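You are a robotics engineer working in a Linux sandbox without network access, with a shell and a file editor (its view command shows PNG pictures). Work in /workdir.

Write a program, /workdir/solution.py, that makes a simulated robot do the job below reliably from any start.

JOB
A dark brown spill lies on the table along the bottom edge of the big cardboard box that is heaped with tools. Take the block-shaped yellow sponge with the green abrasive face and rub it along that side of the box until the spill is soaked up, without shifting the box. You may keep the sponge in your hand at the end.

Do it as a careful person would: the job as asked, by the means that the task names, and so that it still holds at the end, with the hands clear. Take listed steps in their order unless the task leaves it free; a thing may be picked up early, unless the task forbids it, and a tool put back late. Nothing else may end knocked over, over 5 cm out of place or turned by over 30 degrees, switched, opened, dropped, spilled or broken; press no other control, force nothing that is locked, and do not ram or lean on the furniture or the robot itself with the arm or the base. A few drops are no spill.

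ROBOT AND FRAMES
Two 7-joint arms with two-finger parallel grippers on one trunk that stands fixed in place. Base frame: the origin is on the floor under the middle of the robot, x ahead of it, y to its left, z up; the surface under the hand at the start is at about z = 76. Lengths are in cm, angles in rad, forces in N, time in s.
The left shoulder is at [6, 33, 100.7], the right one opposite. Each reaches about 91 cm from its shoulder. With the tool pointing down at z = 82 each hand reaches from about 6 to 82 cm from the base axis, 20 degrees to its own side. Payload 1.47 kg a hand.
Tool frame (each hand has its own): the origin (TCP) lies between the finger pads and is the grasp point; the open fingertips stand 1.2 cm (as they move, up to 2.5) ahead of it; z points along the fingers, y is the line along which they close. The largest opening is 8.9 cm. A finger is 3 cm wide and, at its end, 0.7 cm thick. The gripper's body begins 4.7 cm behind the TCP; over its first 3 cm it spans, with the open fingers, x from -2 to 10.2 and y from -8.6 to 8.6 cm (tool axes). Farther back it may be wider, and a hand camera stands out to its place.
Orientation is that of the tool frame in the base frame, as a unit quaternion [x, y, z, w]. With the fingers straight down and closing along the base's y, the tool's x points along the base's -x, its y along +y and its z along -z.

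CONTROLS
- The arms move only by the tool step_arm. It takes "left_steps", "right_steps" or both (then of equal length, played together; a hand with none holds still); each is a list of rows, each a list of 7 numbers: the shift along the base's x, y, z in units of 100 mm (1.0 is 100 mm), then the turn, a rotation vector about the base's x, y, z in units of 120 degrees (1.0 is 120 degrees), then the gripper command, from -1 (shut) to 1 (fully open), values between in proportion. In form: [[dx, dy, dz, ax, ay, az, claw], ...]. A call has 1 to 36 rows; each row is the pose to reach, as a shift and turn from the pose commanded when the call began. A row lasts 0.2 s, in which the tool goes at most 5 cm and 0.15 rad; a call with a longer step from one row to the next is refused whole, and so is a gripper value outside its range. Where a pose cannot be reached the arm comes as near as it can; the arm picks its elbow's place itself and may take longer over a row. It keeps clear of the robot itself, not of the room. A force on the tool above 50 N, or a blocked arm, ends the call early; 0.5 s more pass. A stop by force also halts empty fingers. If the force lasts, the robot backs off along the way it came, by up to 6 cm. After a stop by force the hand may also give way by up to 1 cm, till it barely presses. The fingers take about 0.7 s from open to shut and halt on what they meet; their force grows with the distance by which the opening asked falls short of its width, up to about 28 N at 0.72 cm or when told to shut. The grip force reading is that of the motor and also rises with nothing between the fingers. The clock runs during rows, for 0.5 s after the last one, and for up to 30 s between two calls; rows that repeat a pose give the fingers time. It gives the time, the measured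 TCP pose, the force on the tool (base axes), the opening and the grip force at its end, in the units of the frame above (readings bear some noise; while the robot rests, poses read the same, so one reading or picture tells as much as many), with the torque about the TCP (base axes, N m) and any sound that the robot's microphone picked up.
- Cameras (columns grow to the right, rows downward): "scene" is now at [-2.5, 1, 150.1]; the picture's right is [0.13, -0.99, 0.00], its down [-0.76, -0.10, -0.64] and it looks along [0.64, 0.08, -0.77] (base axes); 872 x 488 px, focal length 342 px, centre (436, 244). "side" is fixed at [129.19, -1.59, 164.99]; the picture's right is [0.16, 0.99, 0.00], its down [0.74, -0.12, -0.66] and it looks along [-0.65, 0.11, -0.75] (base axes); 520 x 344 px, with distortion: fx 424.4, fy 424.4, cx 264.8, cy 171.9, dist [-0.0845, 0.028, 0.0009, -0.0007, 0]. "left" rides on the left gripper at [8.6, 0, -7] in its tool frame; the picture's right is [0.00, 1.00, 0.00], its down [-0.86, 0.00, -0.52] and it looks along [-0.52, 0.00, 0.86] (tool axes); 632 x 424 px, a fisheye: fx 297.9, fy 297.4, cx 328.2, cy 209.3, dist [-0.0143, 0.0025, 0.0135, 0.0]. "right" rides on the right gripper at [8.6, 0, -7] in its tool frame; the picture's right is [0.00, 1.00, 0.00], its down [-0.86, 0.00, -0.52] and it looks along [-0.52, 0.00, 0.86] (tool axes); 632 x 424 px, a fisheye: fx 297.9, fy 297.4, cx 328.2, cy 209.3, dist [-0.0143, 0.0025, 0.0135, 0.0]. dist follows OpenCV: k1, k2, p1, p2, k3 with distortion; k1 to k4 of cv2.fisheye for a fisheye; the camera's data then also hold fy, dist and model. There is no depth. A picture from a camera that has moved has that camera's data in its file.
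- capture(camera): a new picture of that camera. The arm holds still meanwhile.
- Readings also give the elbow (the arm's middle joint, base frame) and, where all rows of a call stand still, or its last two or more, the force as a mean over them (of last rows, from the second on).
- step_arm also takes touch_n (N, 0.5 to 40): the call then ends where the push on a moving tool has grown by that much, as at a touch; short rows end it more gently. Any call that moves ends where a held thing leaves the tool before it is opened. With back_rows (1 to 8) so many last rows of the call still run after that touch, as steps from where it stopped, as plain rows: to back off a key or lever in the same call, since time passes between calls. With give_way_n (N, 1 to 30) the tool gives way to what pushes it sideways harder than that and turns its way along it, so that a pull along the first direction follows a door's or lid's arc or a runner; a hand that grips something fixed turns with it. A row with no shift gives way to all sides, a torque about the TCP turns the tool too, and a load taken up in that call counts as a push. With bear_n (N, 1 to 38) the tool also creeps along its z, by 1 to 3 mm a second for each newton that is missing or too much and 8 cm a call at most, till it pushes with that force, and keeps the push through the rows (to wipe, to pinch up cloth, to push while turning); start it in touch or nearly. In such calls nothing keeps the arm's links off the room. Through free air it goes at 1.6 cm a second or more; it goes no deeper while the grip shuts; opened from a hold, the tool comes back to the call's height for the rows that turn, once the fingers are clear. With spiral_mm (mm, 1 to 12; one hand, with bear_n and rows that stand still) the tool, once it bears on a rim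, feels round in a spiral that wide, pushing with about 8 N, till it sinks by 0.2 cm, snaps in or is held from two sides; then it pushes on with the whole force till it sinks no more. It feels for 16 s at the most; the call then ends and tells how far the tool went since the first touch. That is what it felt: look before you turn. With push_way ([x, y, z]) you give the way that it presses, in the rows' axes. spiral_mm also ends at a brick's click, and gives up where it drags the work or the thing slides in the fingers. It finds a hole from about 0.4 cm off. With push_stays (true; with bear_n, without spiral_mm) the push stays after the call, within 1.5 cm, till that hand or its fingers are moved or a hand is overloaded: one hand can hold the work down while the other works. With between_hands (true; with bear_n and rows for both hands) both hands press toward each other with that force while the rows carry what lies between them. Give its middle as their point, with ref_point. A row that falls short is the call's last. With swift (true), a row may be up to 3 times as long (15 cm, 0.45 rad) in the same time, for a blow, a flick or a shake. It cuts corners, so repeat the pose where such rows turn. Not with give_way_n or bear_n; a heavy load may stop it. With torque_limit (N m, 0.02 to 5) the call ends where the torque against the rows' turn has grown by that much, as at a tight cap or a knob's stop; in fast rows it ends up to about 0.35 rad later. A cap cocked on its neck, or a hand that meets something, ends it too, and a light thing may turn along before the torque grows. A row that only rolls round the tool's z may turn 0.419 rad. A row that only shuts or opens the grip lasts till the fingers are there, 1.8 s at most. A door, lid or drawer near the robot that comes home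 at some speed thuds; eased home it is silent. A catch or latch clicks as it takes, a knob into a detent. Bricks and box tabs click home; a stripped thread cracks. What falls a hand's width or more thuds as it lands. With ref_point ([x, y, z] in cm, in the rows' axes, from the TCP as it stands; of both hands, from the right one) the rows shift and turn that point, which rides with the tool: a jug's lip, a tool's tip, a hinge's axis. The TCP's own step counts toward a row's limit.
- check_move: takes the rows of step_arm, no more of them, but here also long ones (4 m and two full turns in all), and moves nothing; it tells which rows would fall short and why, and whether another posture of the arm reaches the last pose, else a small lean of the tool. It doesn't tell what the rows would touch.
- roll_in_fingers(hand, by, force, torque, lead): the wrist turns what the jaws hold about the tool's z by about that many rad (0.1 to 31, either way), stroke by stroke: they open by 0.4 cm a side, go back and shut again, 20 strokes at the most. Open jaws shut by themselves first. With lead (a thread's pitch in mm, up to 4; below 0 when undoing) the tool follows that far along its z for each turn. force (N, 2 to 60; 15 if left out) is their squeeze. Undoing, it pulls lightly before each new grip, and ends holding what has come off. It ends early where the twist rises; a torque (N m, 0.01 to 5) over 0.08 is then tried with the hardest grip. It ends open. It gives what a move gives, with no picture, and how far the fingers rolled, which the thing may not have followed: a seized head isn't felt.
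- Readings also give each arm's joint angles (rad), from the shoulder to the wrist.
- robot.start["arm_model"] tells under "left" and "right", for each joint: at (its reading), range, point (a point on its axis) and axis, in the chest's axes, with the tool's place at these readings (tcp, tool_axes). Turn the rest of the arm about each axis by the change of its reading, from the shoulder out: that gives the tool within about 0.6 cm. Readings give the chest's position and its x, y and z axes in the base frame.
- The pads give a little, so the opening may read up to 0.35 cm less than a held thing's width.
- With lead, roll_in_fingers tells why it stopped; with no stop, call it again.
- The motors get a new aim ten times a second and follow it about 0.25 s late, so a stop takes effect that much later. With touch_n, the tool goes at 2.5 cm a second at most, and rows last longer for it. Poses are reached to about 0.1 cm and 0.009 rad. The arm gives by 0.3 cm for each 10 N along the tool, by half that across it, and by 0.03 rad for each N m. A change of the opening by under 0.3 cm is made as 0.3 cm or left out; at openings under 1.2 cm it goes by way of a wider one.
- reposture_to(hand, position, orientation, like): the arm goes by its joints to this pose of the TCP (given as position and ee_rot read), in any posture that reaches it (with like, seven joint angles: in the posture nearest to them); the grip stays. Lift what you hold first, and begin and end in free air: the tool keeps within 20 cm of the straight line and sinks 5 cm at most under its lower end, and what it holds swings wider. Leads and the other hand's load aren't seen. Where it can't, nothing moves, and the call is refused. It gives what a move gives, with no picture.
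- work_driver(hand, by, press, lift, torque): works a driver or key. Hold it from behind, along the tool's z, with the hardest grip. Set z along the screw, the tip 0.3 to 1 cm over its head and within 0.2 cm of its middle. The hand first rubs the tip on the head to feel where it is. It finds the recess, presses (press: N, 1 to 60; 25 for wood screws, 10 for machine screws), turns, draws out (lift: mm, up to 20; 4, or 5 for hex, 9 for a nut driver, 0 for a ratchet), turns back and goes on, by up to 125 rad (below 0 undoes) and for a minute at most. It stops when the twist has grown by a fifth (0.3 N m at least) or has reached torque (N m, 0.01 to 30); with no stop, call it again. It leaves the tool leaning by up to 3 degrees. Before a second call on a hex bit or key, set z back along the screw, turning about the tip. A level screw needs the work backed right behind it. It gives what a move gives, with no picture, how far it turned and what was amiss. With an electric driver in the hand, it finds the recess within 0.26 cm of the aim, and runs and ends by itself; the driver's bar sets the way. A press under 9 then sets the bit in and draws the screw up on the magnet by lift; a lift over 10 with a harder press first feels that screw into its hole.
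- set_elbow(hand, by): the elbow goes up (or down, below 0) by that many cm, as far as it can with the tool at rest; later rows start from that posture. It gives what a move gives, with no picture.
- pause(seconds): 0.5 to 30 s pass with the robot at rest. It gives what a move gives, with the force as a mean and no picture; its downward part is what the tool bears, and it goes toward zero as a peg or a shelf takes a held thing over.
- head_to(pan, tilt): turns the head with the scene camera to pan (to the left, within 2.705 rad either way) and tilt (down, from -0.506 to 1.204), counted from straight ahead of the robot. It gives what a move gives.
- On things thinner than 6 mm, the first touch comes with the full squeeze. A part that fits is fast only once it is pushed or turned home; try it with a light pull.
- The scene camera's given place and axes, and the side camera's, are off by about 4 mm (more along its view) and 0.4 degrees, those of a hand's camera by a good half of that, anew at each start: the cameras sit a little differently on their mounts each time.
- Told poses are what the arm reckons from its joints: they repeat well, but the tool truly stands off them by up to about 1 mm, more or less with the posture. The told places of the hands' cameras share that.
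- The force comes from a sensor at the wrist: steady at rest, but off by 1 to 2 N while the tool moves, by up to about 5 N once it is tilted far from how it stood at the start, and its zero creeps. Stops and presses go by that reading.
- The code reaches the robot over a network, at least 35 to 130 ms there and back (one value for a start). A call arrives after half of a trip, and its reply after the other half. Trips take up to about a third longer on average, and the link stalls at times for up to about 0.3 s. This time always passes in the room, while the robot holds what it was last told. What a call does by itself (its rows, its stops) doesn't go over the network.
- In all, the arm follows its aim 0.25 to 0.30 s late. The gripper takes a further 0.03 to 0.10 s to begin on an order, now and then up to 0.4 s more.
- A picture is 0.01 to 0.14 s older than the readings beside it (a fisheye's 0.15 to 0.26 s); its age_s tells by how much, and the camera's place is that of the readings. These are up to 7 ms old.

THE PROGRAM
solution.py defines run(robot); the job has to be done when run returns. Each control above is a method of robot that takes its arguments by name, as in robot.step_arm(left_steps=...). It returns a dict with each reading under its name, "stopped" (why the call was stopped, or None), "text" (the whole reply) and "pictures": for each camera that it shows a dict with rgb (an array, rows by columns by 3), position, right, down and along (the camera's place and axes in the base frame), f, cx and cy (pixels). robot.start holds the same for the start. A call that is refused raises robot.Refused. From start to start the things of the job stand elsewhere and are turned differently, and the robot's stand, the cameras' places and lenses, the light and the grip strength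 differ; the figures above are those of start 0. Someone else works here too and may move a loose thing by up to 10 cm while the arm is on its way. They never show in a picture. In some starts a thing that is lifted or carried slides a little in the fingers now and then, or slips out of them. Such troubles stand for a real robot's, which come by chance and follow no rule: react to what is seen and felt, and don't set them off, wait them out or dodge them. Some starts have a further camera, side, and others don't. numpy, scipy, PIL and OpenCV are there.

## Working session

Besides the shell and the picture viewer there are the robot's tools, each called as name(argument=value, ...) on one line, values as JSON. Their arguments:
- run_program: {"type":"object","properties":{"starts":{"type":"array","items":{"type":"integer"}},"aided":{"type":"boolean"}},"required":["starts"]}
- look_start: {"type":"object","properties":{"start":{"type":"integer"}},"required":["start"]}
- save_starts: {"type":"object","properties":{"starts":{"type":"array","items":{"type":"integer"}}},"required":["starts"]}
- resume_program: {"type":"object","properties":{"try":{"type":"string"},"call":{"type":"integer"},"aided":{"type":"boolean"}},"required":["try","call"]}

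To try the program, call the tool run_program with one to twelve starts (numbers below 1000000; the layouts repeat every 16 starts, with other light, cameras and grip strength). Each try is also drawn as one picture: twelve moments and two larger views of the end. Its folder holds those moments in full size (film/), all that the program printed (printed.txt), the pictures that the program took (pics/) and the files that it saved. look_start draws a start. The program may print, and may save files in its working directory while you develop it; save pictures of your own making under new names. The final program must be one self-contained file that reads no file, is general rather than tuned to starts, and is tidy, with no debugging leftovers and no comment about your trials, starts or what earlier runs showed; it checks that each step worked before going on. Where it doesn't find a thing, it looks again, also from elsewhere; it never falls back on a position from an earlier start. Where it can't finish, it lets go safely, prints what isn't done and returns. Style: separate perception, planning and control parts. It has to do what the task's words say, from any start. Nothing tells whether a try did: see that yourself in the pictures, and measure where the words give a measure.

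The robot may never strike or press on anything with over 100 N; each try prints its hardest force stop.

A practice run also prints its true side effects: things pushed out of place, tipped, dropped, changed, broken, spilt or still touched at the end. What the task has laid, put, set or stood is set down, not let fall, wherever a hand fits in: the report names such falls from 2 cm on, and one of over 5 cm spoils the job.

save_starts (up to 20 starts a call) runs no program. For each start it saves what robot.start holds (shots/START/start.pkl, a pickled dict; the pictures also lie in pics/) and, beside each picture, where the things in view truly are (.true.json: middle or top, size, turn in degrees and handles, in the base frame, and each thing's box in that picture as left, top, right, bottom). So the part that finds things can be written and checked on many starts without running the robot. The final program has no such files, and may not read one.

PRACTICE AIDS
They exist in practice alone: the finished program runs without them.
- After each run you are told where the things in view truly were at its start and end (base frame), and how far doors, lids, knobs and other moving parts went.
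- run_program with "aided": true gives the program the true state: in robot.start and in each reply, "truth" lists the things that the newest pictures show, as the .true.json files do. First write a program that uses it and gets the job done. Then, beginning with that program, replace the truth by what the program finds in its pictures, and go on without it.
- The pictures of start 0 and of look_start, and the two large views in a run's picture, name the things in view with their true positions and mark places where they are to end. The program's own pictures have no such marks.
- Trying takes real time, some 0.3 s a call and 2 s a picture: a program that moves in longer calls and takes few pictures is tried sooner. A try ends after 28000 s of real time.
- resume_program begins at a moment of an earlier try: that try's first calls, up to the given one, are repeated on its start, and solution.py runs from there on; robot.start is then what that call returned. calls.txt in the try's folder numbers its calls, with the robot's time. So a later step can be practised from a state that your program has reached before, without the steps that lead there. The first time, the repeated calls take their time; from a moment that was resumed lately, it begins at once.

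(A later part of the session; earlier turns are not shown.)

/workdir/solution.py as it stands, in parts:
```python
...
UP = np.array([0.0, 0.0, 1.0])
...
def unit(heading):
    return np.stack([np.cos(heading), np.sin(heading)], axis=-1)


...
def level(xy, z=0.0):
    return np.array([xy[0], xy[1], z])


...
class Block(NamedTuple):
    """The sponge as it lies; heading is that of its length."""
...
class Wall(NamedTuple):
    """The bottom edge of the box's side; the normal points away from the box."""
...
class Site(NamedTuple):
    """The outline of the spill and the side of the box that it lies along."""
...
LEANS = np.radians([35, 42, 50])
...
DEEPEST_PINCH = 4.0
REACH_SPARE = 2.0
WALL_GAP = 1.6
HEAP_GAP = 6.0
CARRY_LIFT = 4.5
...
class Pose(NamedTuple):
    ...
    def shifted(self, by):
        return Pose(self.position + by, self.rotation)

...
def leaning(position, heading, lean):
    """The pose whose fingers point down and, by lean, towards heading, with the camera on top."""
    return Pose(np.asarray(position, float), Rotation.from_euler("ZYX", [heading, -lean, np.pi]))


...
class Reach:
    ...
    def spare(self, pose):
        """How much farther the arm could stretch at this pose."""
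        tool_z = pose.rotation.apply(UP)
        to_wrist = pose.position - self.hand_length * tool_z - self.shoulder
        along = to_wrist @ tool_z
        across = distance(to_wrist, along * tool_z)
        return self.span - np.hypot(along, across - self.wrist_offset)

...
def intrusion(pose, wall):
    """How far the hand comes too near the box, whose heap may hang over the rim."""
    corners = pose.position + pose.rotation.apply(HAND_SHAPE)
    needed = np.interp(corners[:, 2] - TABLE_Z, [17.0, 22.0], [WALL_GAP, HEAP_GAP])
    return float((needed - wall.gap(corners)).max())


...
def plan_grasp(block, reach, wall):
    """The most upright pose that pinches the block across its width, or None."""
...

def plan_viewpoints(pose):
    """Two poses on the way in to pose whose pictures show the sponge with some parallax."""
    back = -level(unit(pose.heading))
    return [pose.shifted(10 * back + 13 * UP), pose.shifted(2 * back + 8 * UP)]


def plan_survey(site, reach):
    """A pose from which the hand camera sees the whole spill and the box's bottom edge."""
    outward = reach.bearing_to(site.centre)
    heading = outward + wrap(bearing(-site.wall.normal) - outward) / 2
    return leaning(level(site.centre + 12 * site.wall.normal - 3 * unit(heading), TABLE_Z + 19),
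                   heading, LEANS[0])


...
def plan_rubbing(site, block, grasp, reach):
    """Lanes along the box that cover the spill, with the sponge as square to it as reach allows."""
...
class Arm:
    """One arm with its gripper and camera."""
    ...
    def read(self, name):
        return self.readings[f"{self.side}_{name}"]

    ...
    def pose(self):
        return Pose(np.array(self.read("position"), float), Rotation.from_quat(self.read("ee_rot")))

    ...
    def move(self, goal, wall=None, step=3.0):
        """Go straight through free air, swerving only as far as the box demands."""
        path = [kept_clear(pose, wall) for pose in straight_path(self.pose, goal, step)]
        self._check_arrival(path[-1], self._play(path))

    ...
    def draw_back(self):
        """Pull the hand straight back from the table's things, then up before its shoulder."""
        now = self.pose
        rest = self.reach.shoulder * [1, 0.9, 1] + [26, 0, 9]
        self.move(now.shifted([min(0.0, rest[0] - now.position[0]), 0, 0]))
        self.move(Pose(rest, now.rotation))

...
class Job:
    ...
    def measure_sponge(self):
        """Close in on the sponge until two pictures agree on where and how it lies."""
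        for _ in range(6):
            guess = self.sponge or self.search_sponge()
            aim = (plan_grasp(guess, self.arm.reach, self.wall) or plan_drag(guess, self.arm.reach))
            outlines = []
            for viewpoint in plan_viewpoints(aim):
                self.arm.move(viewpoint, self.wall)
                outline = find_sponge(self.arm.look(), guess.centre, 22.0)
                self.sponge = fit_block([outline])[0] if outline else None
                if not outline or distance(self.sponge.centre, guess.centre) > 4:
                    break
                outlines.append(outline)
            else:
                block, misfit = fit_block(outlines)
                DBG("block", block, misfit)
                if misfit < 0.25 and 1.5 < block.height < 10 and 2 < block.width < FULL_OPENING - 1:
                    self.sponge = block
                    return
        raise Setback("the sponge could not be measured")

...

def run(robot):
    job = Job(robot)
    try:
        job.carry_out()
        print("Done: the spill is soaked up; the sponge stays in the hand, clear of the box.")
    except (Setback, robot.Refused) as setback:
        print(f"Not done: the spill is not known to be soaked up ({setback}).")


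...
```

```bash
cd /workdir; cut -c1-200 runs/007_start5/dbg.txt | head -24; echo; grep -E 'grasp|rub' runs/007_start37/dbg.txt | cut -c1-200 | head; echo; for s in 1 2 3 7 9 12; do grep -E '^(rub)' runs/007_start$s/dbg.txt | tail -1; grep tint runs/007_start$s/dbg.txt | tr '\n' ' '; echo; done; sed -n 18,32p runs/007_start5/calls.txt | tr '\n' ';'
```

```text
site [62.1  17.45] Wall(point=array([64.08, 25.71]), normal=array([-0.01, -1.  ])) 5.0069378567712715 11.530369523059475
block Block(centre=array([ 53.47, -26.27]), heading=0.2819876209833201, length=9.366465883384935, width=6.4432555327603716, height=3.5090262548253777) 0.06716563321481996
seat [-0.18 -0.02] 0.011 9.67 6.7
grasp [ 52.99 -26.41  79.64] 0.28198762098332003 0.6108652381980154 [2.375, -0.265, -2.166, 2.662, 0.457, -0.307, -0.635]
seat [0.23 0.06] 0.01 9.44 6.1
wall Wall(point=array([59.  , 25.91]), normal=array([ 0., -1.])) 1
block Block(centre=array([64.42, 17.57]), heading=1.1518277443353095, length=9.251636573948485, width=6.263865621664807, height=3.886724365721417) 0.04853481420168667
seat [0.14 0.36] 0.001 8.23 5.6
grasp [64.21 17.12 79.64] 1.1518277443353093 0.6108652381980154 [3.054, -1.644, -1.51, 1.264, -1.682, 0.991, 0.03]
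block Block(centre=array([61.81,  3.66]), heading=4.242823786836707, length=9.284871147576222, width=6.355623630489559, height=3.571717228063614) 0.06972915038866061
seat [-0.02 -0.27] -0.005 9.73 6.62
grasp [61.59  3.21 79.64] 1.1012311332469147 0.6108652381980153 [2.574, -1.669, -1.564, 1.765, -1.735, 0.991, 0.115]
seat [0.12 0.09] 0.005 9.4 6.05
wall Wall(point=array([58.91, 26.06]), normal=array([-0., -1.])) 0
block Block(centre=array([64.43, 17.45]), heading=4.275657185364585, length=9.364840974570033, width=6.333755185325014, height=3.6208258531207402) 0.05085982729247799
seat [-0.03 -0.19] -0.005 9.73 6.65
grasp [64.22 16.99 79.64] 1.1340645317747917 0.6108652381980153 [3.054, -1.649, -1.548, 1.26, -1.672, 0.953, 0.044]
seat [0.22 0.03] -0.01 9.4 6.04
wall Wall(point=array([58.95, 25.95]), normal=array([-0., -1.])) 0
block Block(centre=array([64.08, 17.41]), heading=4.275689003490266, length=9.21208919972179, width=6.246421548887684, height=3.9364944458046653) 0.04435286108124577
seat [0.04 0.02] 0.002 9.38 6.4
grasp [63.87 16.96 79.64] 1.134096349900473 0.6108652381980154 [3.046, -1.634, -1.564, 1.285, -1.676, 0.949, 0.065]
seat [0.25 0.31] -0.004 9.0 5.77
wall Wall(point=array([58.94, 25.99]), normal=array([ 0., -1.])) 0

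grasp [ 52.9  -26.18  79.64] 0.2789831477334859 0.6108652381980153 [2.353, -0.278, -2.133, 2.663, 0.487, -0.323, -0.663]
grasp [64.44 17.22 79.64] 1.1536668205952973 0.6108652381980153 [3.053, -1.6, -1.583, 1.251, -1.606, 0.935, 0.017]
grasp [64.41 17.4  79.64] 1.1568693699824255 0.6108652381980154 [3.054, -1.658, -1.506, 1.255, -1.684, 0.993, 0.014]
grasp [64.2  17.46 79.64] 1.1559296210771821 0.6108652381980153 [3.053, -1.6, -1.576, 1.257, -1.604, 0.949, 0.023]
grasp [64.49 17.43 79.64] 1.149175638389741 0.6108652381980153 [3.056, -1.658, -1.503, 1.25, -1.682, 0.995, 0.017]
grasp [64.32 17.78 79.64] 1.1546199575959415 0.6108652381980154 [3.054, -1.602, -1.583, 1.253, -1.611, 0.932, 0.024]
grasp [64.35 17.68 79.64] 1.150020133480975 0.6108652381980154 [3.06, -1.655, -1.504, 1.248, -1.679, 1.0, 0.016]

rub [56.34, 5.38, 79.33] [3.6, 0.1, 6.1] 6.2 [0.337, 0.607, 0.358, 1.95, 0.901, 0.136, -1.422]
tint 1.0423645973205566 tint 0.022374965250492096 
rub [51.36, 10.57, 79.46] [2.8, -1.0, 5.5] 6.6 [0.88, 0.574, -0.08, 1.925, 1.354, 0.22, -1.588]
tint 0.8191147446632385 tint 0.02020137570798397 
rub [50.71, 15.74, 79.31] [3.6, -0.9, 5.7] 6.8 [0.745, 0.654, 0.148, 1.85, 0.972, 0.099, -1.244]
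tint 1.081131935119629 tint 0.021020380780100822 
rub [56.21, 10.86, 79.3] [3.7, -0.3, 5.9] 5.5 [0.098, 0.796, 0.592, 1.876, -0.443, 0.079, -0.267]
tint 0.9495764374732971 tint 0.02021622285246849 
rub [61.16, 5.89, 79.56] [1.8, -0.2, 5.9] 5.5 [0.401, 0.693, 0.232, 1.77, 0.82, 0.25, -1.347]
tint 0.9443987011909485 tint 0.024759342893958092 
rub [51.7, 10.62, 79.45] [3.3, 0.3, 5.9] 6.4 [0.644, 0.581, 0.175, 1.939, 1.129, 0.134, -1.477]
tint 0.7746517062187195 tint 0.022336987778544426 
18 27.4 s capture;19 30.1 s step_arm;20 31.4 s step_arm;21 35.2 s step_arm;22 35.3 s capture;23 37.6 s step_arm;24 39.6 s step_arm;25 42.0 s step_arm;26 44.7 s step_arm;27 46.7 s step_arm;28 49.0 s step_arm;29 49.1 s capture;30 50.5 s step_arm;31 51.9 s step_arm;32 52.9 s step_arm;
```

```bash
cd /workdir; cp solution.py dev/v1.py; python3 - <<'E'
s=open('dev/v1.py').read()
old=s[s.index('def plan_viewpoints(pose):'):s.index('def plan_survey(')]
new='''def plan_viewpoints(pose, reach, wall):
    """Two poses on the way in to pose whose pictures show the sponge with some parallax."""
    ahead, left = (level(unit(pose.heading + turn)) for turn in (0, np.pi / 2))
    choices = [pose.shifted(13 * UP - back * ahead + aside * left)
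               for back, aside in ((10, 0), (3, 10), (3, -10))]
    oblique = min(choices, key=lambda choice: (abs(reach.spare(choice) - EASY_SPARE)
                                               + 3 * max(0.0, intrusion(choice, wall))))
    return [oblique, pose.shifted(8 * UP - 2 * ahead)]


'''
s=s.replace(old,new).replace('REACH_SPARE = 2.0\n','REACH_SPARE = 2.0\nEASY_SPARE = 18.0\n').replace('plan_viewpoints(aim)','plan_viewpoints(aim, self.arm.reach, self.wall)')
open('dev/v1.py','w').write(s)
t=s[:s.index('def run(robot):')]+'''
LIKE=[-0.9, 0.5, 1.2, 2.0, -0.4, 0.5, 0.0]
def run(robot):
    np.set_printoptions(precision=2, suppress=True, legacy="1.25")
    f=open('dbg.txt','w')
    L=Arm(robot,'left'); A=Arm(robot,'right'); L.draw_back(); A.draw_back()
    wall=Wall(np.array([62,25.3]),np.array([0,-1.]))
    site=Site(np.array([[57,17.3],[67,17.3],[62,14],[62,20.6]]),wall)
    def J(tag): print(' ',tag,np.array(A.read('joint angles')),np.array(A.read('elbow')).round(),file=f)
    def home():
        p=leaning([54,-24,102],0.3,LEANS[0])
        A.readings=robot.reposture_to(hand='right',position=p.position.tolist(),orientation=p.rotation.as_quat().tolist(),like=LIKE); J('home')
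    up=4*UP
    for c,h in [((53.5,-26.2),16),((48,-33),0),((48,-33),80),((48,-33),-80),((50,-10),-55),((50,-5),20),((62,-30),-70),((62,-30),90),((70,-10),100),((70,-10),-50),((84,-2),20),((84,-23),-30),((60,10),110),((60,10),-20)]:
        b=Block(np.array(c,float),np.radians(h),9,6,3.2); g=plan_grasp(b,A.reach,wall)
        print(c,h,None if g is None else (round(np.degrees(g.heading)),round(np.degrees(g.lean)),round(A.reach.spare(g),1)),file=f)
        if g is None: continue
        try:
            home()
            A.move(plan_survey(site,A.reach),wall); J('survey')
            for v in plan_viewpoints(g,A.reach,wall): A.move(v,wall)
            A.move(g.shifted(up)); J('grasp')
            r=plan_rubbing(site,b,g,A.reach); A.move(r.lookout.shifted(UP),wall,2.0); J('look')
            A.move(r.strokes[1][0].shifted(2*UP),None,2.0); A.move(r.strokes[1][1].shifted(2*UP),None,2.0); J('far')
            A.move(r.lookout.shifted(UP),wall,2.0)
        except Exception as e:
            J('FAIL '+str(e)[:150])
        try: A.move(leaning([54,-15,100],A.pose.heading,LEANS[0]),wall)
        except Exception as e: J('FAIL2')
    f.close()
'''
open('solution.py','w').write(t)
E
```

```text
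(no output)
```

run_program(starts=[5], aided=true)

```text
start 5: the program ran to its end; ended at 356 s after 143 calls; force stops 0; side effects: none; picture: runs/008_start5/film.png
truly, at the start (base frame, cm): sponge middle [53.5, -26.2, 77.6]; banana box middle [75.1, 44.9, 88.0], turned -90.0 degrees; rack strap pack middle [57.6, 31.7, 95.4], turned -90.0 degrees; wall plug box middle [58.8, 34.0, 90.1], turned -89.0 degrees; curtain ring bag middle [55.3, 40.9, 96.6], turned -91.0 degrees; tube spanner middle [64.3, 35.9, 95.9], turned -88.0 degrees; tube patch box middle [61.5, 39.4, 94.9], turned -92.0 degrees; nail box middle [58.8, 34.4, 81.3], turned -89.0 degrees; eye bolt middle [61.0, 45.1, 96.4], turned -82.0 degrees; rubber sheet roll middle [72.1, 32.2, 86.1], turned -86.0 degrees; pulley block middle [56.7, 48.8, 92.7], turned -90.0 degrees; torn carton middle [65.2, 44.8, 94.3], turned -87.0 degrees; tack box middle [69.8, 39.5, 83.1], turned -89.0 degrees; drill chuck middle [75.2, 39.1, 89.5], turned to 0.0 degrees (shut 0.0, open 360.0); staple box middle [62.1, 46.6, 83.0], turned -90.0 degrees; hex key wallet middle [68.6, 48.6, 95.5], turned -98.0 degrees
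truly, at the end (base frame, cm): sponge middle [53.5, -26.2, 77.6]; banana box middle [75.1, 44.9, 88.0], turned -90.0 degrees; curtain ring bag middle [55.3, 40.9, 96.6], turned -91.0 degrees; rack strap pack middle [57.6, 31.7, 95.4], turned -90.0 degrees; wall plug box middle [58.8, 34.0, 90.1], turned -89.0 degrees; tube patch box middle [61.5, 39.4, 94.9], turned -92.0 degrees; pulley block middle [56.7, 48.8, 92.7], turned -90.0 degrees; eye bolt middle [61.0, 45.1, 96.4], turned -82.0 degrees; tube spanner middle [64.3, 35.9, 95.9], turned -88.0 degrees; sander start button middle [60.0, 55.0, 100.5], slid to -0.0 (shut 0.0, open 0.3); nail box middle [58.8, 34.4, 81.3], turned -89.0 degrees; torn carton middle [65.2, 44.8, 94.3], turned -87.0 degrees; wire brush middle [78.5, -39.0, 78.0], turned -88.0 degrees; hex key wallet middle [68.6, 48.6, 95.5], turned -98.0 degrees; staple box middle [62.1, 46.6, 83.0], turned -90.0 degrees; orbital sander middle [63.1, 57.8, 95.4], turned -90.0 degrees
truly, parts that move: drill chuck turns from 0 (shut) to 360 (open) degrees: 0 at the start, 0 to 0 on the way, 0 at the end; sander start button slides from 0 (shut) to 3 (open) mm: -0 at the start, -0 to -0 on the way, -0 at the end
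```

```bash
cd /workdir; cat $(ls -d runs/*_start5 | tail -1)/dbg.txt
```

```text
(53.5, -26.2) 16 (16, 35, 37.2)
  home [-0.19 -0.34  0.36  2.45  0.44  0.44 -0.46] [  1. -30. 130.]
  survey [ 0.1   0.38  0.46  1.84  0.43  0.5  -1.  ] [ 21. -29. 126.]
  grasp [ 0.07  0.14  0.22  2.37  2.08 -0.04 -2.09] [ 15. -31. 129.]
  look [ 0.33  0.56  0.25  1.81  0.67  0.34 -1.2 ] [ 24. -25. 123.]
  far [ 0.6   1.05  0.09  1.09  0.44  0.5  -0.84] [ 29. -17. 111.]
(48, -33) 0 (0, 35, 43.1)
  home [-0.17 -0.34  0.34  2.45  0.43  0.43 -0.46] [  1. -30. 130.]
  survey [ 0.12  0.38  0.44  1.84  0.42  0.5  -0.99] [ 21. -29. 126.]
  grasp [ 1.08 -0.08 -0.99  2.88  0.35 -0.33 -0.29] [ 10. -34. 130.]
  look [ 0.63  1.01 -0.53  1.04 -2.03 -0.94  1.83] [ 30. -19. 112.]
  FAIL the hand did not get to its pose [ 0.78  1.36 -0.69  0.42 -2.04 -0.98  2.37] [ 29. -15. 103.]
(48, -33) 80 (80, 35, 30.4)
  home [-0.18 -0.34  0.35  2.46  0.43  0.43 -0.45] [  1. -30. 130.]
  survey [ 0.12  0.38  0.44  1.84  0.43  0.51 -1.  ] [ 21. -29. 126.]
  grasp [-0.53  0.13  0.27  2.37  0.78  0.89 -2.24] [ 14. -36. 129.]
  look [ 0.24  0.58  0.35  1.83  0.57  0.31 -1.15] [ 25. -26. 123.]
  far [ 0.57  1.05  0.14  1.09  0.36  0.5  -0.8 ] [ 29. -17. 111.]
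(48, -33) -80 (-80, 35, 30.4)
  home [-0.19 -0.34  0.36  2.45  0.45  0.43 -0.47] [  1. -30. 130.]
  survey [ 0.1   0.38  0.46  1.84  0.41  0.49 -0.98] [ 21. -29. 126.]
  grasp [ 0.71  0.13 -0.45  2.38 -0.76  0.87  2.23] [ 14. -29. 129.]
  look [-0.32  0.88  0.95  1.81 -0.7   0.35 -0.26] [ 30. -37. 117.]
  far [ 0.2   1.24  0.81  1.06 -0.66  0.55 -0.3 ] [ 34. -24. 107.]
(50, -10) -55 (-55, 35, 22.5)
  home [-0.18 -0.34  0.35  2.46  0.45  0.43 -0.46] [  1. -30. 130.]
  survey [ 0.11  0.38  0.45  1.84  0.42  0.49 -0.99] [ 21. -29. 126.]
  grasp [ 1.02  0.35 -0.32  2.08 -0.66  0.91  2.12] [ 15. -21. 127.]
  look [-0.31  0.85  0.93  1.82 -0.65  0.33 -0.28] [ 30. -36. 118.]
  far [ 0.21  1.22  0.77  1.07 -0.59  0.53 -0.33] [ 33. -23. 107.]
(50, -5) 20 (20, 35, 32.9)
  home [-0.18 -0.34  0.35  2.46  0.44  0.43 -0.47] [  1. -30. 130.]
  survey [ 0.1   0.38  0.46  1.84  0.42  0.5  -0.99] [ 21. -29. 126.]
  grasp [ 0.58  0.21 -0.13  2.33 -1.57  0.03  1.67] [ 16. -27. 128.]
  look [-0.37  0.93  1.02  1.8  -0.81  0.39 -0.19] [ 31. -38. 116.]
  far [ 0.17  1.26  0.88  1.06 -0.75  0.58 -0.26] [ 34. -24. 106.]
(62, -30) -70 (-70, 35, 18.8)
  home [-0.19 -0.34  0.36  2.45  0.44  0.43 -0.46] [  1. -30. 130.]
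  survey [ 0.1   0.38  0.46  1.84  0.42  0.5  -0.99] [ 21. -29. 126.]
  grasp [ 0.76  0.52 -0.56  1.95 -0.51  0.76  1.86] [ 21. -22. 124.]
  look [-0.3   0.84  0.92  1.82 -0.65  0.33 -0.29] [ 30. -36. 118.]
  far [ 0.22  1.22  0.76  1.06 -0.58  0.55 -0.34] [ 33. -23. 107.]
(62, -30) 90 (90, 35, 15.2)
  home [-0.19 -0.34  0.36  2.46  0.45  0.43 -0.47] [  1. -30. 130.]
  survey [ 0.1   0.39  0.46  1.84  0.41  0.5  -0.98] [ 21. -29. 126.]
  grasp [-0.42  0.56  0.31  1.77  0.53  1.   -2.06] [ 25. -40. 123.]
  look [ 0.26  0.58  0.33  1.83  0.58  0.31 -1.15] [ 25. -26. 123.]
  far [ 0.57  1.06  0.14  1.08  0.36  0.5  -0.8 ] [ 29. -17. 111.]
(70, -10) 100 (100, 35, 5.4)
  home [-0.18 -0.34  0.35  2.46  0.44  0.43 -0.46] [  1. -30. 130.]
  survey [ 0.11  0.38  0.45  1.84  0.43  0.5  -0.99] [ 21. -29. 126.]
  grasp [-0.11  0.93  0.44  1.22  0.3   1.06 -1.73] [ 32. -34. 114.]
  look [ 0.19  0.59  0.4   1.83  0.5   0.3  -1.11] [ 26. -27. 122.]
  far [ 0.54  1.06  0.19  1.1   0.31  0.49 -0.79] [ 30. -18. 111.]
(70, -10) -50 (-50, 35, 8.0)
  home [-0.17 -0.34  0.34  2.46  0.44  0.43 -0.46] [  1. -30. 130.]
  survey [ 0.11  0.38  0.45  1.84  0.43  0.5  -0.99] [ 21. -29. 126.]
  grasp [ 0.84  0.85 -0.48  1.4  -0.32  0.87  1.6 ] [ 24. -16. 117.]
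  look [-0.27  0.81  0.88  1.84 -0.53  0.29 -0.36] [ 30. -35. 118.]
  far [ 0.25  1.19  0.7   1.07 -0.49  0.52 -0.38] [ 33. -23. 108.]
(84, -2) 20 (20, 42, 3.1)
  home [-0.18 -0.34  0.35  2.46  0.45  0.43 -0.46] [  1. -30. 130.]
  survey [ 0.09  0.38  0.46  1.85  0.43  0.49 -0.99] [ 21. -29. 126.]
  grasp [ 0.48  1.1  -0.15  1.06  0.21  0.26 -0.07] [ 32. -21. 109.]
  look [-0.19  0.74  0.8   1.92  0.06  0.1  -0.89] [ 29. -34. 120.]
  far [ 0.35  1.08  0.47  1.21  0.09  0.3  -0.76] [ 31. -21. 110.]
(84, -23) -30 (-30, 35, 4.1)
  home [-0.18 -0.34  0.36  2.46  0.45  0.43 -0.46] [  1. -30. 130.]
  survey [ 0.1   0.38  0.46  1.84  0.42  0.5  -0.98] [ 21. -29. 126.]
  grasp [ 0.52  1.05 -0.53  1.13  0.01  0.59  0.85] [ 31. -22. 111.]
  look [-0.15  0.72  0.75  1.85 -0.2   0.25 -0.6 ] [ 29. -33. 120.]
  far [ 0.34  1.13  0.53  1.09 -0.22  0.49 -0.51] [ 32. -21. 109.]
(60, 10) 110 (110, 35, 6.6)
  home [-0.18 -0.34  0.35  2.46  0.45  0.42 -0.46] [  1. -30. 130.]
  survey [ 0.1   0.38  0.45  1.84  0.41  0.51 -0.98] [ 21. -29. 126.]
  grasp [ 0.15  0.92  0.53  1.29  0.23  0.93 -1.57] [ 31. -26. 115.]
  look [ 0.17  0.59  0.42  1.84  0.47  0.29 -1.08] [ 26. -27. 122.]
  far [ 0.52  1.06  0.21  1.1   0.28  0.48 -0.78] [ 30. -18. 111.]
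(60, 10) -20 (-20, 42, 10.3)
  home [-0.18 -0.34  0.36  2.46  0.44  0.42 -0.46] [  1. -30. 130.]
  survey [ 0.1   0.38  0.45  1.84  0.42  0.5  -0.99] [ 21. -29. 126.]
  grasp [ 1.29  0.84 -0.61  1.54 -0.41  0.65  1.57] [ 16. -10. 117.]
  look [-0.42  0.97  1.02  1.86 -0.91  0.22 -0.16] [ 31. -40. 115.]
  far [ 0.1   1.29  0.92  1.16 -0.82  0.41 -0.25] [ 35. -26. 106.]
```

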